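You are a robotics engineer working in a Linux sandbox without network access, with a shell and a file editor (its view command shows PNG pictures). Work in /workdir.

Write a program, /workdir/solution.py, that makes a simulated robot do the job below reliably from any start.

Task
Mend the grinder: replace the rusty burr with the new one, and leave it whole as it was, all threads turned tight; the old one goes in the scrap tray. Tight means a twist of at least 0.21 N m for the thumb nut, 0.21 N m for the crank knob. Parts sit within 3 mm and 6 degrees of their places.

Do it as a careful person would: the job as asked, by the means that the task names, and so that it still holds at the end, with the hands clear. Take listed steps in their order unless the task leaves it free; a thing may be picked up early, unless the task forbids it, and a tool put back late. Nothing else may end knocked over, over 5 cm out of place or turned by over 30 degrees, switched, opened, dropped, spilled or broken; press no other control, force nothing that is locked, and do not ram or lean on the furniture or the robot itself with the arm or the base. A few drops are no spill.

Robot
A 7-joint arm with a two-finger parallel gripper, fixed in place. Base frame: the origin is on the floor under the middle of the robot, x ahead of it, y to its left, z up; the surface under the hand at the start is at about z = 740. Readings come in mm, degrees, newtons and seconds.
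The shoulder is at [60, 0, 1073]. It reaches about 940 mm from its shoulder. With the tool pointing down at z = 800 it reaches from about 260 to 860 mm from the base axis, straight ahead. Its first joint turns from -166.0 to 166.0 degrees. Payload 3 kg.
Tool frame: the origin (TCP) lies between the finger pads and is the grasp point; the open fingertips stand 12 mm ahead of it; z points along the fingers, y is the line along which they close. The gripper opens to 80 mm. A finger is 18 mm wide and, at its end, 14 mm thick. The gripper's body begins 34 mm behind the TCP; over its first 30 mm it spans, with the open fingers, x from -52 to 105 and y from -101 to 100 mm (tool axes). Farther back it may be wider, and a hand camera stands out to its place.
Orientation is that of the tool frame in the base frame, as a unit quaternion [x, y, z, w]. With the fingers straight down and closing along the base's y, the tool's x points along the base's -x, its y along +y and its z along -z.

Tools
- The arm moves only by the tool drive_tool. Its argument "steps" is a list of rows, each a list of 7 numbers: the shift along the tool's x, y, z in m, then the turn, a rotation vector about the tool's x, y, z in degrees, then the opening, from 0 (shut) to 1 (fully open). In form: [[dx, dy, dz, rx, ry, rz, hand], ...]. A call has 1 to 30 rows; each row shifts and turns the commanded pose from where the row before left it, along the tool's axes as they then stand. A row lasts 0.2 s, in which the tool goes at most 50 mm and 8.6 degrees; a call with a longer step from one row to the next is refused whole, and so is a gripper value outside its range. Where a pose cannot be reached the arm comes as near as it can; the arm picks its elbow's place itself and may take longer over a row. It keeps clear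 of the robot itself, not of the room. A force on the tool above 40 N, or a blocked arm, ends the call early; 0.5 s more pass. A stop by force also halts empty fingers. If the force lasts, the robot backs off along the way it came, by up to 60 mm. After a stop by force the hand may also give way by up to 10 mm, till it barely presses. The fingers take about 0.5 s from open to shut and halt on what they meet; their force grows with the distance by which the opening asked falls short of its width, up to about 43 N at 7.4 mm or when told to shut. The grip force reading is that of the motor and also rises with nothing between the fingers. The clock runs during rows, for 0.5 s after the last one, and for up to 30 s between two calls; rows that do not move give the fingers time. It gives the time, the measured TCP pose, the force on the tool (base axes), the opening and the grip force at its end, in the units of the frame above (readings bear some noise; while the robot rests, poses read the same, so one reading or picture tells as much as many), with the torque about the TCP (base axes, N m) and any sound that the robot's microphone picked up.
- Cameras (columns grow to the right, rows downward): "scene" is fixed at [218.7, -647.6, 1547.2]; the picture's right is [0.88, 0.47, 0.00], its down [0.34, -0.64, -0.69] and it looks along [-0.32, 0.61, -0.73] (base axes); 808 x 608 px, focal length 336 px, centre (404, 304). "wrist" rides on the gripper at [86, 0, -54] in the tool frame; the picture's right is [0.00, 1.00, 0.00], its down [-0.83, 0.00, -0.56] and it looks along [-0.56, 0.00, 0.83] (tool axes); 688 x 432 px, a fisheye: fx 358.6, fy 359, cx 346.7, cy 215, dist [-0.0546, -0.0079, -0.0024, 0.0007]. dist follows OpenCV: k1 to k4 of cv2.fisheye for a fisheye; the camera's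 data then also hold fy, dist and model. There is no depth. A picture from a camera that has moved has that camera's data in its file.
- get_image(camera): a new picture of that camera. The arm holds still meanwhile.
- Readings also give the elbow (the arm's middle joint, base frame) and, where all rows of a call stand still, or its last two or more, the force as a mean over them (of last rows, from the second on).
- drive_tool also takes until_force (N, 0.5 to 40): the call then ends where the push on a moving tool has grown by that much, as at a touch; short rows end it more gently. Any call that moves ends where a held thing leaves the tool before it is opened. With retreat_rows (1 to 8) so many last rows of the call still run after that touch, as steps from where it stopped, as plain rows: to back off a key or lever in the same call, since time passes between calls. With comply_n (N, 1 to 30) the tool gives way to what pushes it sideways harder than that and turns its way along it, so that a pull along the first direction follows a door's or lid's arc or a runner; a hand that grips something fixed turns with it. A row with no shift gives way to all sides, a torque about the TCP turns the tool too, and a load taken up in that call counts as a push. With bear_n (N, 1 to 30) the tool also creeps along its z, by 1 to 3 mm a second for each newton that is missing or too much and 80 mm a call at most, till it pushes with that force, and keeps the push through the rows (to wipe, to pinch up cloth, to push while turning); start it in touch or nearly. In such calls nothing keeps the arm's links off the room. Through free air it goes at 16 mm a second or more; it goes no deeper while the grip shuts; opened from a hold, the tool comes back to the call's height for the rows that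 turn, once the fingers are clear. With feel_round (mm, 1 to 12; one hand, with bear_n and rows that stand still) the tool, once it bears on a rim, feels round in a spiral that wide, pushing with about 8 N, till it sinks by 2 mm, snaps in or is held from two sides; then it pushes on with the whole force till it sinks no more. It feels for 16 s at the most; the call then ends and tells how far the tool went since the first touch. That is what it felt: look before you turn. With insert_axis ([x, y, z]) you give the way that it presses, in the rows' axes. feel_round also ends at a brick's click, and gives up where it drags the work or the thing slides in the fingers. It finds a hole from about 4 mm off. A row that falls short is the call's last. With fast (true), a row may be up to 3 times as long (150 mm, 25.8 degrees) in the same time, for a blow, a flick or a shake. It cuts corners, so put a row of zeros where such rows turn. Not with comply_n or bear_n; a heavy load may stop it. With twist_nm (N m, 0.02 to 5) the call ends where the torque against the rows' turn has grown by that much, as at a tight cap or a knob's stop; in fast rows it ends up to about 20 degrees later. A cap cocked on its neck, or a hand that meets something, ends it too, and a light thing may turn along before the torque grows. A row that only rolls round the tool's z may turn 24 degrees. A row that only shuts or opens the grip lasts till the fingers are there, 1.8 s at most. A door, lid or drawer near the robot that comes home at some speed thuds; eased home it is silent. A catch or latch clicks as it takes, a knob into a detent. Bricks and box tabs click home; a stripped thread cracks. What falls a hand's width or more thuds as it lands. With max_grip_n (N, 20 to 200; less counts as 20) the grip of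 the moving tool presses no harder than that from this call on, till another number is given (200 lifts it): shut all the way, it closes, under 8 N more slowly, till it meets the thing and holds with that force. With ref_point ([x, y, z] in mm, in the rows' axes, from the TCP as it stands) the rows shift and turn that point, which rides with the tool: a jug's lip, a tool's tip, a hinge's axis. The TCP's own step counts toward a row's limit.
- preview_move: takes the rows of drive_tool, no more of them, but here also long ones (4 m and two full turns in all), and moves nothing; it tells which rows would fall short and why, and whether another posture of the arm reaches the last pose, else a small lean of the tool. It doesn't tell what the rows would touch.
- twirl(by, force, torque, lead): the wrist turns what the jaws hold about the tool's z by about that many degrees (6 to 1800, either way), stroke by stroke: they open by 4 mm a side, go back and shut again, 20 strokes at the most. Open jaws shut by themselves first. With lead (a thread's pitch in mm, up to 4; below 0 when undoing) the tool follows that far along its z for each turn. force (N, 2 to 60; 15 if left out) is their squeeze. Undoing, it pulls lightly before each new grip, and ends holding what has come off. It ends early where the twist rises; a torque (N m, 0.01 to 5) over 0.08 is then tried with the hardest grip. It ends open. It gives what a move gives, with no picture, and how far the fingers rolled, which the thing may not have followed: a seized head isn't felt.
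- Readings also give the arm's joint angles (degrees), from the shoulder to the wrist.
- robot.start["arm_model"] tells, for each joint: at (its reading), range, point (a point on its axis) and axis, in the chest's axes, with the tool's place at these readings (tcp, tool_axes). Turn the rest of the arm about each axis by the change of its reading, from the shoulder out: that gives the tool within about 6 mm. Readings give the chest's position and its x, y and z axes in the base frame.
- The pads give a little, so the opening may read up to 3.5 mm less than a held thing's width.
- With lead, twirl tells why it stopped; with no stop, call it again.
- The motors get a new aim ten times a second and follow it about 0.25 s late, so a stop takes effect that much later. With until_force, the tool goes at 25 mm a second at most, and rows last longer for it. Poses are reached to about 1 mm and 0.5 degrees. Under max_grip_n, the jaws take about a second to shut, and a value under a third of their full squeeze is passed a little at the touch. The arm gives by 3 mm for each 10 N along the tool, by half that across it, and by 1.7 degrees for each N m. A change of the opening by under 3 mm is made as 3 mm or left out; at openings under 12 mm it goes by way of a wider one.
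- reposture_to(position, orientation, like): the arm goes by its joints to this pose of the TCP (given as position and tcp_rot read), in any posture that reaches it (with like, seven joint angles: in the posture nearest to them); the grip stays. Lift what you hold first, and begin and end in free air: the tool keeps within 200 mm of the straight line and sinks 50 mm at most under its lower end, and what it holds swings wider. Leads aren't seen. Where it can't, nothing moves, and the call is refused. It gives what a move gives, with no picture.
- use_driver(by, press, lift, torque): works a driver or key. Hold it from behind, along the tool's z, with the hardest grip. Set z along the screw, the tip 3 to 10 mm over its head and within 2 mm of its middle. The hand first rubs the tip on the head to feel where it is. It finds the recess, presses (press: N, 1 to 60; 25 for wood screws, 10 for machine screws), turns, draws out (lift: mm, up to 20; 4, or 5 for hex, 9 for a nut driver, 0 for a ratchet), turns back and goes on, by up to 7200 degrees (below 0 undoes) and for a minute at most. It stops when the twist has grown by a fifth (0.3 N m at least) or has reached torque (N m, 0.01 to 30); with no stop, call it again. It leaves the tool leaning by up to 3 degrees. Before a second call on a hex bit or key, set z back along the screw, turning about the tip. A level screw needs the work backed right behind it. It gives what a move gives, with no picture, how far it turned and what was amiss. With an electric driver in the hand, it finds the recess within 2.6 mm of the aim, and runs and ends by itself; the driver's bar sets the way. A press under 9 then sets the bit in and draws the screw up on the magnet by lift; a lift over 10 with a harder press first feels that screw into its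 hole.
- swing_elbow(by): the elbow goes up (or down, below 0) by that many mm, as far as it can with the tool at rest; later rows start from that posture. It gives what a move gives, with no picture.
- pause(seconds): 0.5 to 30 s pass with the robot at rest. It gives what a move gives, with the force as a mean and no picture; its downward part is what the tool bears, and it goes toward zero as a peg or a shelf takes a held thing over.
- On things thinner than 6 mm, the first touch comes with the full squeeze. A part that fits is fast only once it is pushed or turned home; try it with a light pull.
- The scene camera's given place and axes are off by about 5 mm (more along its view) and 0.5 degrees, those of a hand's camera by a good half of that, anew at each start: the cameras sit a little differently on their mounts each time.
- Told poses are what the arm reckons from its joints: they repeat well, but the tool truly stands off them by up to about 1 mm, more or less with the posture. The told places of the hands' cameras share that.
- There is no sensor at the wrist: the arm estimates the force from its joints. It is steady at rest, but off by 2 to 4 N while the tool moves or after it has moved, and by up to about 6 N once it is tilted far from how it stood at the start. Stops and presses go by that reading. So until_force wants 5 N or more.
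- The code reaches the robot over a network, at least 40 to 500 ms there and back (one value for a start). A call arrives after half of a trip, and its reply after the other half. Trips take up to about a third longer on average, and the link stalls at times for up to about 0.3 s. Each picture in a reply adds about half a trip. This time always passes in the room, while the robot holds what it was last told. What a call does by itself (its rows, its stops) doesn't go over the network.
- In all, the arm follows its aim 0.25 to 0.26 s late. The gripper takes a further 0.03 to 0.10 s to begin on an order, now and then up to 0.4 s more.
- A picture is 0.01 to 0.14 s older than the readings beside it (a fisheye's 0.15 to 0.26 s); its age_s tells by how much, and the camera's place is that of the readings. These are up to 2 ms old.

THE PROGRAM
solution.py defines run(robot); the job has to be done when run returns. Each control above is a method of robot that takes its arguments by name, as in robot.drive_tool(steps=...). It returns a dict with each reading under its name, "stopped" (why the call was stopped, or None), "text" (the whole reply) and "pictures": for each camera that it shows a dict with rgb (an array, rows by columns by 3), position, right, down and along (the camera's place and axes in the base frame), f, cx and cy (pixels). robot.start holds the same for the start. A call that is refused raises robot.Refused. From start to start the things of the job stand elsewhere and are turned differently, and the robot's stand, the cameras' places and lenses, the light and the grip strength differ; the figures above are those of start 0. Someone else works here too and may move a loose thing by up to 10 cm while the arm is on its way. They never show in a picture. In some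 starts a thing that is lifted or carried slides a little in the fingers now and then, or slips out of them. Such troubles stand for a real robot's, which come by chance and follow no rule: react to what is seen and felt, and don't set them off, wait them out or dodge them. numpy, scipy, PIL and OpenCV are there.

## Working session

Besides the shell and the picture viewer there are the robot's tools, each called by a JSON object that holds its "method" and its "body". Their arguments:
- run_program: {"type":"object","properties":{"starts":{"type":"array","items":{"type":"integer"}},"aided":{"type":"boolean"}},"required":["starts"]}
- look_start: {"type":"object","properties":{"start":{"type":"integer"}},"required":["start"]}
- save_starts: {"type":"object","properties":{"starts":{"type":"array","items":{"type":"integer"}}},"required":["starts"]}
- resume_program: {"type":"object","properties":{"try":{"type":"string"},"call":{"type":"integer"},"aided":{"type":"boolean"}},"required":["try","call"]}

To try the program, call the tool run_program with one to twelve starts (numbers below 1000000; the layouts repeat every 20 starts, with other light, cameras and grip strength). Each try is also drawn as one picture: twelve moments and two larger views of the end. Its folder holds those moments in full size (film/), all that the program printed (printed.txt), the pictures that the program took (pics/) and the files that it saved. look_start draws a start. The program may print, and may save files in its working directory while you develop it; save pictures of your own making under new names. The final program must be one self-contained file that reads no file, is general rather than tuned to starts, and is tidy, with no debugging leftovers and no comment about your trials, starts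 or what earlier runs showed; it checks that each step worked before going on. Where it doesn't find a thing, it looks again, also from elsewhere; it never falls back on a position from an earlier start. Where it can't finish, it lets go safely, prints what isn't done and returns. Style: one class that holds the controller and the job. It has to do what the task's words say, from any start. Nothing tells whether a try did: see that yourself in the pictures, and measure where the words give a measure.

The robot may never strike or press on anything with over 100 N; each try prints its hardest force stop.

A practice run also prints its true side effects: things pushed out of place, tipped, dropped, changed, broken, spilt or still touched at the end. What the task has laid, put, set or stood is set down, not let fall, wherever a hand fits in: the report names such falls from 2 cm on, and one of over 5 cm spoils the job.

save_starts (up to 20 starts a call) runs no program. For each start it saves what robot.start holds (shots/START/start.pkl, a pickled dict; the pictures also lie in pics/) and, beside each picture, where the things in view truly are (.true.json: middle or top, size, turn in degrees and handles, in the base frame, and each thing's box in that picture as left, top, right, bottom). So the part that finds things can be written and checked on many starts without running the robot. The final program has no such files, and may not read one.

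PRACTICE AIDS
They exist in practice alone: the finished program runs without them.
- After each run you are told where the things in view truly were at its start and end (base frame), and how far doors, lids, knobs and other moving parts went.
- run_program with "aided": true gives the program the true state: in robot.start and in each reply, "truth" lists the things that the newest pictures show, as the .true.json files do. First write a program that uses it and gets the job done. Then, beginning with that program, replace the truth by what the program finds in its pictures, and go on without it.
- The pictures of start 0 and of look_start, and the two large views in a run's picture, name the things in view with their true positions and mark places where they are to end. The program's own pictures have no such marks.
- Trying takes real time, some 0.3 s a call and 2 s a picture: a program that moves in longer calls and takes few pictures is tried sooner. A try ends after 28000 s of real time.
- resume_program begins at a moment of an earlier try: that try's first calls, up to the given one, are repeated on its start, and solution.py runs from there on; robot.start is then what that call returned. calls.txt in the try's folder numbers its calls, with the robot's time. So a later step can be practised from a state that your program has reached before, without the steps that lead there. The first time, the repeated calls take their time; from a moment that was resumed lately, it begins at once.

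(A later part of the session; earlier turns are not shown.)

```bash
cd /workdir && wc -l src/*.py dev/*.py && cat src/a_head.py src/b_geom.py src/c_parts.py
```

```text
    20 src/a_head.py
   150 src/b_geom.py
    51 src/c_parts.py
   257 src/d_vis.py
    90 src/e_arm.py
   522 src/f_job.py
    79 dev/bundle.py
    27 dev/core.py
    64 dev/debug.py
    22 dev/e1.py
    22 dev/e2.py
    11 dev/e3.py
    13 dev/e4.py
    26 dev/e5.py
    16 dev/ed.py
    31 dev/g1.py
    23 dev/g2.py
    15 dev/g3.py
    24 dev/g4.py
    11 dev/g5.py
    30 dev/g6.py
     8 dev/g7.py
    16 dev/g8.py
    12 dev/g9.py
    18 dev/hv.py
    41 dev/kin.py
    22 dev/kin2.py
    16 dev/kin3.py
   126 dev/lib0.py
    20 dev/mont.py
    52 dev/rec.py
    33 dev/vis0.py
  1868 total
"""Mend the cocoa grinder: strip it, swap the cone burr, and build it up again.

Every part is a small solid model whose edges are fitted to pictures of the hand
camera: on the grinder, on the bench and between the fingers.  The knob, crank,
bridge and nuts are gripped from above.  The shaft is longer than the fingers, so
the hopper and the burrs are gripped with the hand leaning far over.

Lengths are in mm and angles in degrees.  Poses are 4 x 4 matrices in the base
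frame.  A part's origin is the middle of its foot.  The grinder's frame has its
origin on the bench under the shaft, x through the thumb nuts, y along the crank.
"""
from collections import namedtuple
from itertools import product

import cv2
import numpy as np
from scipy import ndimage
from scipy.optimize import least_squares
from scipy.spatial.transform import Rotation


# ---------------------------------------------------------------- poses

def pose(x=0.0, y=0.0, z=0.0, rx=0.0, ry=0.0, rz=0.0):
    """The pose with this shift and this rotation vector."""
    out = np.eye(4)
    out[:3, :3] = Rotation.from_rotvec([rx, ry, rz], degrees=True).as_matrix()
    out[:3, 3] = x, y, z
    return out


def between(a, b):
    """The shift and rotation vector that lead from pose a to pose b, in a's axes."""
    step = np.linalg.inv(a) @ b
    return np.r_[step[:3, 3], Rotation.from_matrix(step[:3, :3]).as_rotvec(degrees=True)]


def blend(a, b, share):
    """The pose that lies this share of the straight way from a to b."""
    return a @ pose(*share * between(a, b))


def apply(frame, points):
    return np.asarray(points, float) @ frame[:3, :3].T + frame[:3, 3]


def raised(frame, dz):
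    return pose(z=dz) @ frame


def at_height(frame, z):
    return raised(frame, z - frame[2, 3])


def yaw_of(frame):
    return np.degrees(np.arctan2(frame[1, 0], frame[0, 0]))


def tilt_of(frame):
    return np.degrees(np.arccos(np.clip(frame[2, 2], -1, 1)))


def upright(frame):
    return pose(*frame[:3, 3], rz=yaw_of(frame))


def wrap(angle, period=360.0):
    return (angle + period / 2) % period - period / 2


def hand_pose(x, y, z, heading, lean=0.0):
    """Fingers down, the camera's side toward heading, fingertips leaning that way too."""
    return pose(x, y, z, rz=heading) @ pose(rx=180) @ pose(ry=lean)


def grid(*axes):
    return np.stack(np.meshgrid(*axes, indexing="ij"), -1).reshape(-1, len(axes)).astype(float)


def span(reach, step):
    """Evenly spaced values from -reach to reach, with zero among them."""
    count = int(reach // step)
    return np.arange(-count, count + 1) * float(step)


# ---------------------------------------------------------------- solid models

Solid = namedtuple("Solid", "is_round x y a b z0 z1")
Shape = namedtuple("Shape", "solids bores edges")


def rod(radius, z0, z1, x=0.0, y=0.0, top=None):
    """An upright cylinder, or a cone that ends in the radius top."""
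    return Solid(True, x, y, radius, radius if top is None else top, z0, z1)


def slab(half_x, half_y, z0, z1, x=0.0, y=0.0):
    return Solid(False, x, y, half_x, half_y, z0, z1)


def in_solids(solids, points, grow=0.0):
    hit = np.zeros(points.shape[:-1], bool)
    for s in solids:
        x, y, z = points[..., 0] - s.x, points[..., 1] - s.y, points[..., 2]
        if s.is_round:
            within = x * x + y * y < (s.a + (s.b - s.a) * (z - s.z0) / (s.z1 - s.z0) + grow) ** 2
        else:
            within = (abs(x) < s.a + grow) & (abs(y) < s.b + grow)
        hit |= within & (z >= s.z0 - grow) & (z <= s.z1 + grow)
    return hit


def in_shape(shape, points, grow=0.0):
    return in_solids(shape.solids, points, grow) & ~in_solids(shape.bores, points, -grow)


def outline(s, z, step):
    """Points round a solid at the height z, and their outward normals."""
    if s.is_round:
        radius = s.a + (s.b - s.a) * (z - s.z0) / (s.z1 - s.z0)
        angles = np.linspace(0, 2 * np.pi, max(16, int(2 * np.pi * radius / step)), endpoint=False)
        normals = np.c_[np.cos(angles), np.sin(angles), 0 * angles]
        return radius * normals + [s.x, s.y, z], normals
    sides = grid([-s.a, s.a], span(s.b - 0.9, min(step, s.b / 3)), [0])
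    ends = grid(span(s.a - 0.9, min(step, s.a / 3)), [-s.b, s.b], [0])
    normals = np.vstack([np.sign(sides) * [1, 0, 0], np.sign(ends) * [0, 1, 0]])
    return np.vstack([sides, ends]) + [s.x, s.y, z], normals


def model(solids, bores=(), step=1.5, plain=()):
    """A shape with its edges, as rows of point, tangent and surface normal.

    Creases have a zero normal.  The other rows lie on round walls and show only
    where a wall turns away from the camera.  Plain solids get no edges.
    """
    body = Shape([*solids, *plain], bores, None)
    up = np.array([0.0, 0.0, 1.0])
    around = np.radians(np.arange(7.5, 360, 15))[:, None, None]
    rows = []
    for s in [*solids, *bores]:
        for z in (s.z0, s.z1):
            points, normals = outline(s, z, step)
            filled = in_shape(body, points + 0.3 * (np.cos(around) * normals + np.sin(around) * up)).mean(0)
            crease = (abs(filled - 0.5) > 0.05) & (abs(filled - 0.5) < 0.45)
            rows.append(np.c_[points, np.cross(up, normals), 0 * normals][crease])
    for s in (s for s in solids if s.is_round):
        slope = (s.b - s.a) / (s.z1 - s.z0)
        for z in np.arange(s.z0 + step / 2, s.z1, step):
            points, normals = outline(s, z, (s.a + slope * (z - s.z0)) / 8)
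            bare = ~in_shape(body, points + 0.3 * normals)
            rows.append(np.c_[points, up + slope * normals, normals - slope * up][bare])
    return body._replace(edges=np.vstack(rows))



def joined(items):
    """One shape made of several, each shifted by its x and z."""
    def moved(field):
        return [s._replace(x=s.x + x, z0=s.z0 + z, z1=s.z1 + z) for shape, x, z in items for s in shape[field]]
    return Shape(moved(0), moved(1), np.vstack([shape.edges + [x, 0, z, *[0] * 6] for shape, x, z in items]))


def skin(solids, step):
    """Points all over these solids, about step apart."""
    clouds = []
    for s in solids:
        limits = ((s.x - s.a, s.x + s.a), (s.y - s.b, s.y + s.b), (s.z0, s.z1))
        points = grid(*(np.linspace(low, high, 2 + int((high - low) / step)) for low, high in limits))
        clouds.append(points[in_solids([s], points, 3) & ~in_solids([s], points, -step / 2)])
    return np.vstack(clouds)


# ---------------------------------------------------------------- the things of the job

POSTS = (66, -66)
BASE = model([slab(88.3, 54.2, -1, 10), rod(40, 10, 44), rod(6, 68, 122.5), rod(3, 134.5, 148)]
             + [rod(6, 10, 14.4, x, y) for x in (-76, 76) for y in (-42, 42)]
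             + [rod(r, z0, z1, x) for x in POSTS for r, z0, z1 in ((10, 10, 60), (3, 60, 78))],
             [rod(30.5, 34, 44.01)], step=2.5,
             plain=[slab(89, 55, -3, 0), slab(16, 14, 10, 24, y=-52), rod(9, 14, 32, 37, -37),
                    slab(6, 6, 34, 68), slab(4.2, 4.2, 122.5, 134.5)])
KNOB = model([rod(15.4, 5.1, 17.1, top=15)], plain=[rod(14.9, 17.1, 19.5, top=5), rod(9, 0, 5)])
CRANK = model([slab(11.2, 11.2, 0, 12), slab(7.5, 44, 0.8, 6.5, y=44), rod(9, 6.5, 31, y=79, top=11.5),
               rod(11.5, 31, 52, y=79, top=10)], [slab(4.7, 4.7, 0, 12)], plain=[rod(10, 52, 56, y=79, top=7.5)])
BRIDGE = model([rod(12, 0, 17.5), slab(29, 5.9, 0, 5)], [rod(6.8, 0, 17.5)])
NUT = model([rod(13.55, 4.3, 14.9, top=13.85)], [rod(3.4, 0, 14.9)], plain=[rod(9, 0, 4.3)])
HOPPER = model([rod(29, 5, 45), rod(31, 0, 5), slab(66, 10.6, 0, 5)] + [rod(13, 0, 5, x) for x in POSTS],
               [rod(21.7, 5, 45, top=25.1), rod(20, 0, 5)] + [rod(4, 0, 5, x) for x in POSTS])
RING = model([rod(29, 0, 26)], [rod(17, 20, 26, top=21.6), rod(23, 0, 20, top=17)])
CONE = model([rod(20.4, 0, 3), rod(20.4, 3, 19, top=12), rod(12, 19, 29.8)], [slab(6.5, 6.5, 0, 29.8)])
TRAY = model([slab(68.5, 53.5, 1, 23.5)], [slab(65, 50, 5, 23.5)], step=4)

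# Colours are ranges of log(red / green) and log(green / blue), less those of the bench.
USUAL_BENCH_HUE = (0.2, 0.4)
WOOD, RED, GREEN = (-0.09, 0.09, -0.15, 0.15), (0.4, 2, -0.7, 0.1), (-2, -0.35, -0.5, 0.5)
BRASS, STEEL, RUST = (-0.15, 0.35, 0.16, 2), (-0.4, -0.08, -0.8, -0.2), (0.08, 0.5, -0.45, -0.02)

# seat: x and z on the grinder.  period: the turn after which it looks the same (0 if round).
# width, opening: of the jaws.  heights: of the grip over its foot, upright and leaning.
# turns: headings of the hand, from the part's x, with which it fits at the grinder.
# rims: heights on the grinder where it may catch on its way down.  thread: its turns (of 1 mm).
Part = namedtuple("Part", "shape colour period seat width opening heights turns rims thread", defaults=[0] * 7)
ANY_TURN = tuple(range(0, 360, 15))
PARTS = {
    "knob": Part(KNOB, RED, 0, (0, 134.5), 31, 44, (14,), ANY_TURN, (148,), 6.5),
    "crank": Part(CRANK, STEEL, 360, (0, 122.5), 22.5, 38, (14,), (-90,), (134.5,)),
    "bridge": Part(BRIDGE, BRASS, 180, (0, 105), 23.3, 38, (16,), (0, 180), (134.5, 122.5)),
    "right nut": Part(NUT, BRASS, 0, (66, 66), 26.3, 38, (15,), ANY_TURN, (78,), 6),
    "left nut": Part(NUT, BRASS, 0, (-66, 66), 26.3, 38, (15,), ANY_TURN, (78,), 6),
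    "hopper": Part(HOPPER, GREEN, 180, (0, 60), 57, 78, (38, 42), (90,), (78,)),
    "ring": Part(RING, STEEL, 0, (0, 34), 57, 72, (18, 29), (90,), (44,)),
    "rusty burr": Part(CONE, RUST, 90, (0, 38), 23.1, 44, (31, 34), (0, 90, 180, 270), ()),
    "new burr": Part(CONE, STEEL, 90, (0, 38), 23.1, 44, (31, 34), (0, 90, 180, 270), (122.5, 68)),
    "tray": Part(TRAY, RED, 180),
}
STRIP = ("knob", "crank", "bridge", "right nut", "left nut", "hopper", "ring", "rusty burr")
BUILD = ("new burr", "ring", "hopper", "left nut", "right nut", "bridge", "crank", "knob")
WHOLE = joined([(BASE, 0, 0)] + [(PARTS[name].shape, *PARTS[name].seat) for name in STRIP[:-1]])

LEAN = 55.0
EDGE_FAINT, EDGE_CLEAR = 0.02, 0.06
```

```bash
cd /workdir && cat src/d_vis.py src/e_arm.py
```

```text
# ---------------------------------------------------------------- pictures

Shot = namedtuple("Shot", "rgb tone camera lens tool room")


def develop(picture, mount, tool, width):
    """A shot: the picture, a copy that shows dark edges as well as bright ones, and its poses."""
    camera = np.eye(4)
    camera[:3] = np.column_stack([picture[key] for key in ("right", "down", "along", "position")])
    rgb = cv2.GaussianBlur(np.asarray(picture["rgb"], np.float32), (0, 0), 0.8)
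    tone = np.sqrt((rgb + 12) / (np.median(rgb[:300, 150:-150]) + 12)).astype(np.float32)
    lens = (picture["f"], picture["fy"], picture["cx"], picture["cy"], np.asarray(picture["dist"], float))
    shot = Shot(rgb, tone, camera @ mount, lens, tool, None)
    return shot._replace(room=open_view(shot, width))


def project(shot, points):
    """Pixels (column, row) of points in the fisheye picture."""
    fx, fy, cx, cy, k = shot.lens
    local = (points - shot.camera[:3, 3]) @ shot.camera[:3, :3]
    off_axis = np.hypot(local[..., 0], local[..., 1]) + 1e-9
    angle = np.arctan2(off_axis, local[..., 2])
    sq = np.minimum(angle, 1.5) ** 2
    scale = angle * (1 + sq * (k[0] + sq * (k[1] + sq * (k[2] + sq * k[3])))) / off_axis
    return np.stack([cx + fx * scale * local[..., 0], cy + fy * scale * local[..., 1]], -1)


def in_frame(shot, pixels, margin=5):
    rows, columns = shot.rgb.shape[:2]
    u, v = pixels[..., 0], pixels[..., 1]
    lit = np.hypot(u - shot.lens[2], v - shot.lens[3]) < 0.95 * shot.lens[0]
    return lit & (u > margin) & (u < columns - margin) & (v > margin) & (v < rows - margin)


def pick_pixels(image, pixels, *channel):
    u = np.clip(np.rint(pixels[..., 0]).astype(int), 0, image.shape[1] - 1)
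    v = np.clip(np.rint(pixels[..., 1]).astype(int), 0, image.shape[0] - 1)
    return image[(v, u, *channel)]


def fingers(width):
    """The two fingers in the tool's frame."""
    pieces = ((10.5, -1, 15.5, -8, 12.5), (12, 6, 27, -24, -8), (12, 14, 27, -36, -24))
    return [slab(half, (outer - inner) / 2, z0, z1, y=side * (width + inner + outer) / 2)
            for side in (-1, 1) for half, inner, outer, z0, z1 in pieces]


def covered(shot, solids, frame):
    """Mask of the pixels that these solids cover."""
    mask = np.zeros(shot.rgb.shape[:2], np.uint8)
    for s in solids:
        points = apply(frame, np.vstack([outline(s, z, 6)[0] for z in (s.z0, s.z1)]))
        if ((points - shot.camera[:3, 3]) @ shot.camera[:3, 2]).min() > 0:
            cv2.fillConvexPoly(mask, cv2.convexHull(project(shot, points).astype(np.int32)), 1)
    return mask > 0


def open_view(shot, width):
    """Mask of the pixels that show the room and not the hand."""
    rows, columns = shot.rgb.shape[:2]
    lit = in_frame(shot, grid(range(rows), range(columns))[:, ::-1]).reshape(rows, columns)
    palm = [slab(21, 17, -60, -34, y=y) for y in range(-85, 86, 34)]
    return lit & ~covered(shot, fingers(width) + palm, shot.tool)


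def hidden(shot, points, shape, frame, grow=0.0):
    """Which points lie behind this shape, as the camera sees them."""
    into = np.linalg.inv(frame)
    start = apply(into, points)
    rays = apply(into, shot.camera[:3, 3]) - start
    behind = np.zeros(len(points), bool)
    for s in shape.solids:
        half_x, half_y = (max(s.a, s.b),) * 2 if s.is_round else (s.a, s.b)
        box = np.array([[[s.x - half_x, s.y - half_y, s.z0]], [[s.x + half_x, s.y + half_y, s.z1]]])
        walls = (box + [[[-grow]], [[grow]]] - start) / (rays + 1e-9)
        enter, leave = np.maximum(walls.min(0).max(1), 0.012), np.minimum(walls.max(0).min(1), 1)
        cross = np.flatnonzero((enter < leave) & ~behind)
        if len(cross):
            inside = start[cross] + np.linspace(enter[cross] + 1e-4, leave[cross] - 1e-4, 16)[..., None] * rays[cross]
            behind[cross] = in_shape(shape._replace(solids=[s]), inside, grow).any(0)
    return behind


def seen_edges(shot, shape, frame, others=()):
    """The shape's edges that show at this pose: rows of point and tangent in its own frame."""
    edges = shape.edges
    rays = apply(np.linalg.inv(frame), shot.camera[:3, 3]) - edges[:, :3]
    edges = edges[abs((rays * edges[:, 6:]).sum(1)) < 0.063 * np.linalg.norm(rays, axis=1)]
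    edges = edges[pick_pixels(shot.room, project(shot, apply(frame, edges[:, :3])))]
    edges = edges[~hidden(shot, apply(frame, edges[:, :3] + 0.2 * edges[:, 6:]), shape, frame)]
    for other, place in others:
        edges = edges[~hidden(shot, apply(frame, edges[:, :3]), other, place, 0.6)]
    return edges[:, :6]


def edge_pixels(shot, edges, frame):
    """Where edges fall in the picture, and the unit normals across them."""
    pixels = project(shot, apply(frame, edges[:, :3]))
    along = project(shot, apply(frame, edges[:, :3] + 0.1 * edges[:, 3:])) - pixels
    along /= np.linalg.norm(along, axis=1, keepdims=True) + 1e-12
    return pixels, along[:, ::-1] * [1, -1]


def snap_to_edges(shot, pixels, normals, reach):
    """How far along each normal the picture's edge lies, and how sure it is (0 to 1)."""
    steps = span(reach + 1.5, 0.5)
    lines = pixels[:, None] + steps[:, None] * normals[:, None]
    beside = (normals[:, ::-1] * [1, -1])[:, None]
    profile = sum(cv2.remap(shot.tone, (lines + shift * beside).astype(np.float32), None, cv2.INTER_CUBIC,
                            borderMode=cv2.BORDER_REPLICATE) for shift in (-1.2, 0, 1.2)) / 3
    slope = np.linalg.norm(profile[:, 2:] - profile[:, :-2], axis=2)
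    before, here, after, steps = slope[:, :-2], slope[:, 1:-1], slope[:, 2:], steps[2:-2]
    sure = np.clip((here - EDGE_FAINT) / (EDGE_CLEAR - EDGE_FAINT), 0, 1) * (here >= before) * (here >= after)
    best = np.arange(len(pixels)), (sure * here ** 0.3 * np.exp(-(steps / reach) ** 2)).argmax(1)
    bend = np.minimum(before[best] - 2 * here[best] + after[best], -1e-9)
    return steps[best[1]] + np.clip(0.25 * (before[best] - after[best]) / bend, -0.25, 0.25), sure[best]


def match_edges(shot, edges, frame, reach):
    """Pairs model edges with the picture's: points, their pixels, normals and weights."""
    pixels, normals = edge_pixels(shot, edges, frame)
    offset, sure = snap_to_edges(shot, pixels, normals, reach)
    return edges[:, :3], pixels + offset[:, None] * normals, normals, sure


def misfit(shot, match, frame, reach):
    """Distances across the matched edges, weighted, with strays counting for little."""
    points, pixels, normals, sure = match
    error = ((project(shot, apply(frame, points)) - pixels) * normals).sum(1)
    soft = reach / 3
    return np.sign(error) * soft * np.sqrt(sure * np.log1p((error / soft) ** 2))


def agreement(shots, shape, frame, others=()):
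    """The share of the shape's edges that the shots show at this pose."""
    views = [(shot, seen_edges(shot, shape, frame, others)) for shot in shots]
    found = [snap_to_edges(shot, *edge_pixels(shot, edges, frame), 3) for shot, edges in views if len(edges) > 20]
    offset, sure = np.hstack(found + [np.zeros((2, 1))])
    return float(np.mean(sure * np.exp(-(offset / 1.5) ** 4)))


def refine(shots, shape, frame, slack, others=(), axes=None, reaches=(6, 4, 2.5, 2)):
    """The pose near frame that fits the shots best.

    Slack tells how free it is along and about the given axes, or else its own.
    """
    axes = frame if axes is None else axes
    within = np.linalg.inv(axes) @ frame
    change = np.zeros(6)
    for reach in reaches:
        now = axes @ pose(*change) @ within
        views = [(shot, seen_edges(shot, shape, now, others)) for shot in shots]
        matches = [(shot, match_edges(shot, edges, now, reach)) for shot, edges in views if len(edges)]

        def residuals(values):
            moved = axes @ pose(*values) @ within
            return np.concatenate([values / slack] + [misfit(s, m, moved, reach) for s, m in matches])

        change = least_squares(residuals, change, method="lm", max_nfev=100).x
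    return axes @ pose(*change) @ within


def calibrate(shots, shape, frame):
    """The camera's error on its mount, and the pose of an upright shape, from views all round."""
    def remounted(values):
        return [shot._replace(camera=shot.camera @ pose(*values[:6])) for shot in shots]

    def placed(values):
        return frame @ pose(*values[6:9], rz=values[9])

    views = [seen_edges(shot, shape, frame) for shot in shots]
    fit = np.zeros(10)
    for reach in (12, 8, 6, 4, 2.5, 2):
        matches = [match_edges(shot, edges, placed(fit), reach) for shot, edges in zip(remounted(fit), views)]

        def residuals(values):
            errors = [misfit(s, m, placed(values), reach) for s, m in zip(remounted(values), matches)]
            return np.concatenate([values / [3, 3, 4, 0.4, 0.4, 0.4, 9, 9, 9, 5], *errors])

        fit = least_squares(residuals, fit, method="lm", max_nfev=200).x
    return pose(*fit[:6]), placed(fit), remounted(fit)


def edge_maps(shot, spread):
    """For eight directions, how clearly an edge runs across each pixel or near it."""
    dx, dy = (cv2.Sobel(shot.tone, cv2.CV_32F, *order) / 8 for order in ((1, 0), (0, 1)))
    xx, xy, yy = (dx * dx).sum(2), (dx * dy).sum(2), (dy * dy).sum(2)
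    strength, direction = np.sqrt(xx + yy), np.arctan2(2 * xy, xx - yy)
    ridge = (strength / (cv2.dilate(strength, np.ones((3, 3))) + 1e-9)) ** 4
    clear = np.clip((strength - EDGE_FAINT) / (1.5 * EDGE_CLEAR), 0, 1) * ridge * shot.room
    maps = [clear * np.maximum(np.cos(direction - k * np.pi / 4), 0) ** 2 for k in range(8)]
    kernel = cv2.getStructuringElement(cv2.MORPH_ELLIPSE, (2 * spread + 1,) * 2)
    return np.dstack([cv2.GaussianBlur(cv2.dilate(m.astype(np.float32), kernel), (0, 0), 1) for m in maps])


def search(shot, shape, frames, shifts, others=(), keep=3, spread=2):
    """The best few distinct poses among all frames, each moved by all shifts (base axes)."""
    maps = edge_maps(shot, spread)
    found = []
    for frame in frames:
        edges = seen_edges(shot, shape, frame, others)
        if len(edges) < 20:
            continue
        edges = edges[::1 + len(edges) // 200]
        normals = edge_pixels(shot, edges, frame)[1]
        sector = np.rint(np.arctan2(normals[:, 1], normals[:, 0]) * 8 / np.pi).astype(int) % 8
        scores = pick_pixels(maps, project(shot, apply(frame, edges[:, :3]) + shifts[:, None]), sector).mean(1)
        found.append((scores.max(), pose(*shifts[scores.argmax()]) @ frame))
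    return [frame for _, frame in sorted(found, key=lambda item: -item[0])[:keep]]


def best_fit(shots, shape, starts, slack, others=(), axes=None):
    """Refines each starting pose; gives the best agreement and its pose."""
    fits = [refine(shots, shape, start, slack, others, axes) for start in starts]
    return max(((agreement(shots, shape, fit, others), fit) for fit in fits),
               key=lambda item: item[0], default=(0.0, None))



def hue(rgb):
    logs = np.log(rgb + 8)
    return logs[..., :2] - logs[..., 1:]


def coloured(shot, colour, bench_hue):
    """Mask of the room's pixels that have this colour."""
    offset = hue(shot.rgb) - bench_hue
    return ((offset > colour[::2]) & (offset < colour[1::2])).all(-1) & shot.room


def peaks(score, least, apart, count):
    """Indices of the highest few local maxima of a map."""
    score, found = score.copy(), []
    while len(found) < count and score.max() > least:
        i, j = np.unravel_index(score.argmax(), score.shape)
        score[max(i - apart, 0):i + apart + 1, max(j - apart, 0):j + apart + 1] = 0
        found.append((i, j))
    return found


def spot_grinder(shot, level):
    """The likeliest pose of the whole grinder, a green column under a red knob, and its agreement."""
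    steps = span(700, 8)
    feet = grid(steps + shot.camera[0, 3], steps + shot.camera[1, 3], [level]).reshape(len(steps), -1, 3)
    green, red = (coloured(shot, colour, USUAL_BENCH_HUE) for colour in (GREEN, RED))

    def share(mask, offsets):
        return np.mean([pick_pixels(mask, project(shot, feet + offset)) for offset in offsets], 0)

    score = (share(green, grid([-25, 0, 25], [-25, 0, 25], [15, 45])) * share(red, grid([-7, 7], [-7, 7], [147]))
             * (1 - share(green | red, outline(rod(130, 0, 1), 0, 50)[0])))
    starts = []
    for cell in peaks(ndimage.gaussian_filter(score, 0.8), 0.1, 8, 3):
        frames = [pose(*feet[cell], rz=yaw) for yaw in range(0, 360, 8)]
        starts += search(shot, WHOLE, frames, grid(span(21, 3), span(21, 3), [0]))
    return best_fit([shot], WHOLE, starts, [9, 9, 3, 0.01, 0.01, 5])


# ---------------------------------------------------------------- the arm's ways

HAND = skin([slab(26, 101, -100, -34), slab(13, 21, -80, -42, x=-39), slab(22, 15, -92, -47, x=89),
             slab(25, 10, -105, -70, x=45), rod(46, -260, -105)], 12)
WRIST = skin([rod(62, -65, 0)], 25)
LEANING_BEARING = 100.0


def course_of(hand, shoulder):
    """A hand's pose as range, azimuth, height, bearing (heading less azimuth) and lean.

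    The bearing is unwrapped within what the last joint allows.
    """
    x, y = hand[:2, 3] - shoulder[:2]
    azimuth, heading = np.degrees([np.arctan2(y, x), np.arctan2(hand[0, 1], -hand[1, 1])])
    lean = np.degrees(np.arctan2(hand[2, 0], -hand[2, 2]))
    least = -30 if lean > 40 else 40
    return np.array([np.hypot(x, y), azimuth, hand[2, 3], (heading - azimuth - least) % 360 + least, lean])


def hand_at(course, shoulder):
    reach, azimuth, z, bearing, lean = course
    x, y = shoulder[:2] + reach * np.array([np.cos(np.radians(azimuth)), np.sin(np.radians(azimuth))])
    return hand_pose(x, y, z, azimuth + bearing, lean)


def wrist_of(hand, shoulder):
    """About where the wrist joint is when the elbow stands high."""
    root = apply(hand, [0, 0, -207])
    outward = (root - shoulder) * [1, 1, 0]
    to_elbow = shoulder + 200 * outward / np.linalg.norm(outward) + [0, 0, 250] - root
    across = to_elbow - (to_elbow @ hand[:3, 2]) * hand[:3, 2]
    return root + 88 * across / np.linalg.norm(across)


def reachable(hand, shoulder):
    """Whether the arm holds this pose well within its joints' ranges."""
    bearing, lean = course_of(hand, shoulder)[3:]
    turnable = 8 < bearing < 140 if lean > 40 else 68 < bearing < 378
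    return turnable and 310 < np.linalg.norm(wrist_of(hand, shoulder) - shoulder) < 700


def eased(count):
    """Shares of a way for about count even steps, starting and ending gently."""
    steps = np.r_[0.4, np.ones(int(np.ceil(count))), 0.4] if count > 2 else np.ones(int(np.ceil(count)))
    return np.cumsum(steps) / steps.sum()


def line(start, goal, pace=30.0):
    step = between(start, goal)
    count = max(np.linalg.norm(step[:3]) / pace, np.linalg.norm(step[3:]) / 8, 0.1)
    return [blend(start, goal, share) for share in eased(count)]


def sweep(start, goal, shoulder):
    """Poses round the shoulder from start to goal.

    The hand leans over or rights itself only while it points sideways, which keeps the wrist high.
    """
    first, last = course_of(start, shoulder), course_of(goal, shoulder)
    stops = [first, last]
    if (first[4] > 40) != (last[4] > 40):
        reach, azimuth, z = (first[:3] + last[:3]) / 2
        stops[1:1] = [np.array([np.clip(reach, 480, 620), azimuth, z, LEANING_BEARING, end[4]]) for end in stops]
    way = [hand_at(first, shoulder)]
    for a, b in zip(stops, stops[1:]):
        reach, azimuth, _, bearing, lean = b - a
        count = max(np.hypot(reach, max(a[0], b[0]) * np.radians(azimuth)) / 36, np.hypot(azimuth + bearing, lean) / 8)
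        way += [hand_at(a + share * (b - a), shoulder) for share in eased(count + 0.01)]
    return way


def roll(hand, angle):
    """Poses that turn the hand about its own axis, clockwise from above."""
    count = int(np.ceil(abs(angle) / 23.5))
    return [hand @ pose(rz=angle * (k + 1) / count) for k in range(count)]


def grip_on(part, frame, heading, lean):
    """The hand's pose for gripping an upright part."""
    leaning = lean > 40
    x, y, z = frame[:3, 3] + [0, 0, part.heights[int(leaning)]]
    return hand_pose(x, y, z, heading) @ pose(x=-4 * leaning, ry=lean)


def pad_axes(hand):
    """Level axes at the grasp point, with y along the line on which the fingers close."""
    return hand @ pose(ry=-np.degrees(np.arctan2(hand[2, 0], -hand[2, 2])))
```

```bash
cd /workdir && sed -n 1,290p src/f_job.py
```

```text
# ---------------------------------------------------------------- controller and job

CELL = 5
MAP_STEPS = span(700, CELL)
ON_BENCH = (4, 4, 0.1, 1e-3, 1e-3, 8)


class Mender:
    """Drives the arm, keeps track of where things are, and does the job.

    A step that goes wrong raises RuntimeError; it is then tried afresh from what the camera shows.
    """

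    def __init__(self, robot):
        self.robot = robot
        self.shoulder = np.add(robot.start["chest position"], robot.start["arm_model"]["point"][0])
        self.note(robot.start)
        self.aim, self.opening = self.tool, 80.0
        self.mount = np.eye(4)
        self.grinder = self.bench_hue = self.bare = self.backdrop = None
        self.at, self.mounted = {}, set(STRIP)
        self.holding = self.held = None

    # ------------------------------------------------------------ moving

    def note(self, reading):
        self.reading = reading
        self.tool = pose(*reading["position"], *Rotation.from_quat(reading["tcp_rot"]).as_rotvec(degrees=True))

    def drive(self, way, **options):
        """Goes through pairs of pose and opening; tells whether it got to the end."""
        for first in range(0, len(way), 30):
            rows = []
            for goal, opening in way[first:first + 30]:
                step = between(self.aim, goal)
                rows.append(np.round([*step[:3] / 1000, *step[3:], opening / 80], 7).tolist())
                self.aim, self.opening = goal, opening
            self.note(self.robot.drive_tool(steps=rows, **options))
            if self.reading["stopped"]:
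                self.aim = self.tool
            if self.holding and self.reading["width"] < 5:
                name, self.holding = self.holding, None
                self.at[name] = self.tool @ self.held
                raise RuntimeError(f"the {name} slipped out of the fingers")
            if self.reading["stopped"]:
                return False
        return True

    def move(self, poses, **options):
        """Goes through free air and comes to rest.  The aim follows what is read, so errors don't add up."""
        if not self.drive([(goal, self.opening) for goal in poses + poses[-1:] * 2], **options):
            raise RuntimeError("the hand was stopped on its way")
        if np.linalg.norm(between(self.aim, self.tool)) > 4:
            self.aim = self.tool
            raise RuntimeError("the hand fell short of its goal")
        self.aim = blend(self.aim, self.tool, 0.3)

    def press(self, goal, pace=5.0, **options):
        """Goes toward a pose that may lie in touch; gives by how much the hand stays above it."""
        self.drive([(step, self.opening) for step in line(self.aim, goal, pace) + [goal]], **options)
        return self.tool[2, 3] - goal[2, 3]

    def jaws(self, opening, **options):
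        self.drive([(self.aim, opening)] * 2, **options)

    def travel(self, goal):
        """Goes straight up, across over everything that is known, and straight down."""
        way = sweep(self.aim, goal, self.shoulder)
        height = max(self.aim[2, 3], goal[2, 3])
        if self.backdrop is not None:
            tops = self.tops()
            height = max(height, *(step[2, 3] + 14 - self.headroom(step, tops) for step in way))
        way = [at_height(step, height) for step in way]
        self.move(line(self.aim, way[0]) + way + way[-1:] + line(way[-1], goal))

    # ------------------------------------------------------------ what is where

    def seat(self, name):
        x, z = PARTS[name].seat
        return self.grinder @ pose(x, 0, z)

    def things(self, *but):
        """Shapes and poses of all that stands about, but for the named parts and the held one."""
        loose = [(PARTS[name].shape, frame) for name, frame in self.at.items() if name not in (*but, self.holding)]
        return [(BASE, self.grinder)] + loose

    def cells(self, points):
        steps = (apply(np.linalg.inv(self.grinder), points)[..., :2] - MAP_STEPS[0]) / CELL
        return tuple(np.clip(np.rint(steps).astype(int), 0, len(MAP_STEPS) - 1).T)

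    def map_points(self, height=0.0):
        return apply(self.grinder, grid(MAP_STEPS, MAP_STEPS, [height])).reshape(len(MAP_STEPS), -1, 3)

    def tops(self, *but):
        """Map of the heights of things, widened a little; zero over bare bench."""
        tops = self.backdrop.copy()
        for shape, frame in self.things(*but):
            points = apply(frame, shape.edges[:, :3])
            np.maximum.at(tops, self.cells(points), points[:, 2])
        return ndimage.maximum_filter(tops, 5)

    def headroom(self, hand, tops, opening=None):
        """How far the hand, the wrist and the load stay above the map's things."""
        jaws = skin(fingers(self.reading["width"] if opening is None else opening), 12)
        load = [apply(self.held, PARTS[self.holding].shape.edges[::3, :3])] if self.holding else []
        points = np.vstack([apply(hand, np.vstack([HAND, jaws, *load])), WRIST + wrist_of(hand, self.shoulder)])
        return (points[:, 2] - tops[self.cells(points)]).min()

    def over_grinder(self, x, y, z, turn, lean=0.0):
        return self.grinder @ hand_pose(x, y, z, turn, lean)

    def within_reach(self, hand):
        course = course_of(hand, self.shoulder)
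        return hand_at([np.clip(course[0], 380, 720), *course[1:]], self.shoulder)

    # ------------------------------------------------------------ looking

    def shoot(self):
        picture = self.robot.get_image(camera="wrist")["pictures"]["wrist"]
        return develop(picture, self.mount, self.tool, self.reading["width"])

    def look_from(self, hand):
        self.travel(hand)
        return self.shoot()

    def find_grinder(self):
        azimuth = course_of(self.tool, self.shoulder)[1]
        for swing in (0, -35, 35, -70, 70, -105, 105):
            view = hand_at([450, np.clip(azimuth + swing, -120, 120), 1120, 180, 0], self.shoulder)
            sure, self.grinder = spot_grinder(self.look_from(view), 740)
            if sure > 0.55:
                return
        raise RuntimeError("the grinder is not to be seen")

    def survey(self):
        """Measures the grinder and the camera's mount, maps the bench, and finds the loose things."""
        self.find_grinder()
        high = [self.within_reach(self.over_grinder(0, y, 340, turn)) for y, turn in ((-200, -90), (-70, 0), (-70, 180))]
        near = [self.over_grinder(*view) for view in ((0, -10, 250, 75), (40, 0, 215, 0), (0, 0, 225, 0, 35),
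                                                      (0, -40, 215, -90), (-40, 0, 215, 180), (0, 0, 225, 180, 35))]
        shots = [self.look_from(view) for view in high[:2] + near + high[2:]]
        rough = refine(shots, WHOLE, self.grinder, [9, 9, 9, 0.01, 0.01, 5], reaches=(20, 12))
        self.mount, self.grinder, shots = calibrate(shots, WHOLE, upright(rough))
        if agreement(shots, WHOLE, self.grinder) < 0.5:
            raise RuntimeError("the pictures of the grinder don't agree")
        self.at = {name: self.seat(name) for name in STRIP}
        self.map_bench(shots)
        for name in ("tray", "new burr"):
            if not self.spot(name, shots[:2] + shots[-1:]):
                self.hunt(name)

    def map_bench(self, shots):
        """Notes where bare wood is.  What stands behind the grinder counts as a tall board leaning back."""
        nearby = apply(self.grinder, outline(rod(140, 0, 1), 0, 5)[0])
        self.bench_hue = np.median([hue(pick_pixels(shot.rgb, project(shot, nearby))) for shot in shots[:2]], (0, 1))
        points = self.map_points()
        wood, red = ([pick_pixels(coloured(shot, colour, self.bench_hue), project(shot, points)) for shot in shots]
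                     for colour in (WOOD, RED))
        plate = in_solids([slab(95, 70, -1, 1)], apply(np.linalg.inv(self.grinder), points))
        self.bare = ~ndimage.binary_opening(~np.any(wood + [np.sum(red, 0) > 2, plate], 0), np.ones((9, 9)))
        depth = CELL * np.cumsum(~self.bare & (MAP_STEPS > 0), axis=1)
        self.bare &= depth == 0
        self.backdrop = np.where(depth > 0, self.grinder[2, 3] + np.minimum(15 + 2.2 * depth, 270), 0)

    def spot(self, name, shots):
        """Looks for a thing all over the bench: first by its colour, then by its edges."""
        part, others = PARTS[name], self.things(name)
        body = part.shape.solids[0]
        starts = []
        for shot in shots:
            mask = coloured(shot, part.colour, self.bench_hue) | (shot.room & (shot.rgb[..., 1] > 240))
            for shape, frame in others:
                mask &= ~covered(shot, shape.solids, frame)
            score = pick_pixels(mask, project(shot, self.map_points(body.z1))) * self.bare
            score = ndimage.gaussian_filter(score.astype(float), 0.7 * body.a / CELL)
            for cell in peaks(score, 0.1, 6, 3):
                frames = [pose(*self.map_points()[cell], rz=yaw) for yaw in range(0, part.period or 1, 10)]
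                starts += search(shot, part.shape, frames, grid(span(30, 2), span(30, 2), [0]), others, keep=2)
        sure, frame = best_fit(shots, part.shape, starts, ON_BENCH, others)
        if sure > 0.5:
            self.at[name] = frame
        return sure > 0.5

    def hunt(self, name):
        """Looks for a thing from one high place after another."""
        places = [(0, -200, -90), (0, -50, 180), (0, -50, 0), (-300, -150, -90), (300, -150, -90)]
        views = [self.over_grinder(x, y, 300, turn) for x, y, turn in places]
        if name in self.at:
            x, y, _ = apply(np.linalg.inv(self.grinder), self.at[name][:3, 3])
            views.insert(0, self.over_grinder(x, y - 50, 200, -90))
        if not any(self.spot(name, [self.look_from(self.within_reach(view))]) for view in views):
            raise RuntimeError(f"the {name} is not to be seen")

    def confirm(self, name, shots, slack=ON_BENCH):
        """Measures a part about where it is thought to be; tells whether it is there."""
        shape, others = PARTS[name].shape, self.things(name)
        frame = refine(shots, shape, self.at[name], [*slack[:5], slack[5] if PARTS[name].period else 1e-3], others)
        there = agreement(shots[-1:], shape, frame, others) > 0.42
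        if there:
            self.at[name] = frame
        return there

    def seen_seat(self, name, shot):
        """A part's seat as this shot shows the grinder, which takes out the arm's error in this posture."""
        others = self.things()[1:] + ([(PARTS[name].shape, self.tool @ self.held)] if self.holding else [])
        grinder = refine([shot], BASE, self.grinder, [1, 1, 0.02, 1e-3, 1e-3, 0.2], others, reaches=(4, 2.5, 2))
        return grinder @ np.linalg.inv(self.grinder) @ self.seat(name)

    def check_hold(self, shot):
        """Measures the held part between the fingers; gives how far it has shifted and tipped."""
        shape, others, axes = PARTS[self.holding].shape, self.things(), pad_axes(self.tool)
        before = self.tool @ self.held
        spin = 5 if PARTS[self.holding].period else 1e-3
        sure, frame = best_fit([shot], shape, [before], [0.5, 0.3, 0.05, 0.02, 0.02, spin], others, axes)
        tipped = [axes @ pose(ry=tip) @ np.linalg.inv(axes) @ frame for tip in span(20, 4)]
        slides = grid(span(10, 0.7), [0], span(10, 0.7)) @ axes[:3, :3].T
        starts = search(shot, shape, tipped, slides, others)
        slid_sure, slid = best_fit([shot], shape, [frame] + starts, [2, 0.3, 2, 0.2, 4, spin], others, axes)
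        if slid_sure > sure + 0.12:
            frame = slid
        self.held = np.linalg.inv(self.tool) @ frame
        change = between(before, frame)
        return np.linalg.norm(change[:3]), np.linalg.norm(change[3:5])

    # ------------------------------------------------------------ gripping

    def seat_grips(self, name):
        """The hand's poses for a part in its seat, best first."""
        part, seat = PARTS[name], self.seat(name)
        yaw = yaw_of(seat)
        if part.thread:
            return [grip_on(part, seat, yaw + (0 if part.seat[0] > 0 else 180), 0)]
        if len(part.heights) == 1:
            return [grip_on(part, seat, yaw + turn, 0) for turn in part.turns]
        azimuth = course_of(seat, self.shoulder)[1]
        return [grip_on(part, seat, yaw + 90 + np.clip(wrap(azimuth + 20 - yaw - 90), -20, 22), LEAN)]

    def free_grip(self, name, choices):
        """The first pair of heading and lean with which the hand has room to grip a loose part."""
        tops = self.tops(name)
        for heading, lean in choices:
            hand = grip_on(PARTS[name], self.at[name], heading, lean)
            if reachable(hand, self.shoulder) and self.headroom(hand, tops, PARTS[name].opening) > 4:
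                return heading, lean
        return None

    def look_before(self, name, hand):
        """Opens the fingers for a part and looks down at it from over the hand's pose for gripping it."""
        self.opening = PARTS[name].opening
        view = raised(hand, 55) @ pose(x=-45 * (tilt_of(hand) > 170))
        return self.look_from(raised(view, max(0, 14 - self.headroom(view, self.tops(), self.opening))))

    def lower_to(self, hand):
        above, near = at_height(hand, self.aim[2, 3]), raised(hand, 28)
        self.move(line(self.aim, above) + [above] + line(above, near))
        self.move(line(self.aim, hand), until_force=12)

    def close_on(self, name):
        self.jaws(0, max_grip_n=40)
        if abs(self.reading["width"] - PARTS[name].width) > 2.5:
            raise RuntimeError(f"the fingers missed the {name}")
        self.holding, self.held = name, np.linalg.inv(self.tool) @ self.at[name]

    def let_go(self):
        name, self.holding = self.holding, None
        self.at[name] = self.tool @ self.held
        self.jaws(PARTS[name].opening)

    def pick(self, name, choices):
        """Takes a loose part with the first grip that there is room for, if any.

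        The part is measured from above, and again when it stands between the fingers.
        """
        grip = self.free_grip(name, choices)
        if not grip:
            return False
        hand = grip_on(PARTS[name], self.at[name], *grip)
        onto = np.linalg.inv(self.at[name]) @ hand
        shots = [self.look_before(name, hand)]
        if self.confirm(name, shots):
            self.lower_to(self.at[name] @ onto)
            if self.confirm(name, shots + [self.shoot()]):
                self.move([self.at[name] @ onto])
                self.close_on(name)
                return True
        raise RuntimeError(f"the {name} is not where it was")

    def pick_from_above(self, name):
```

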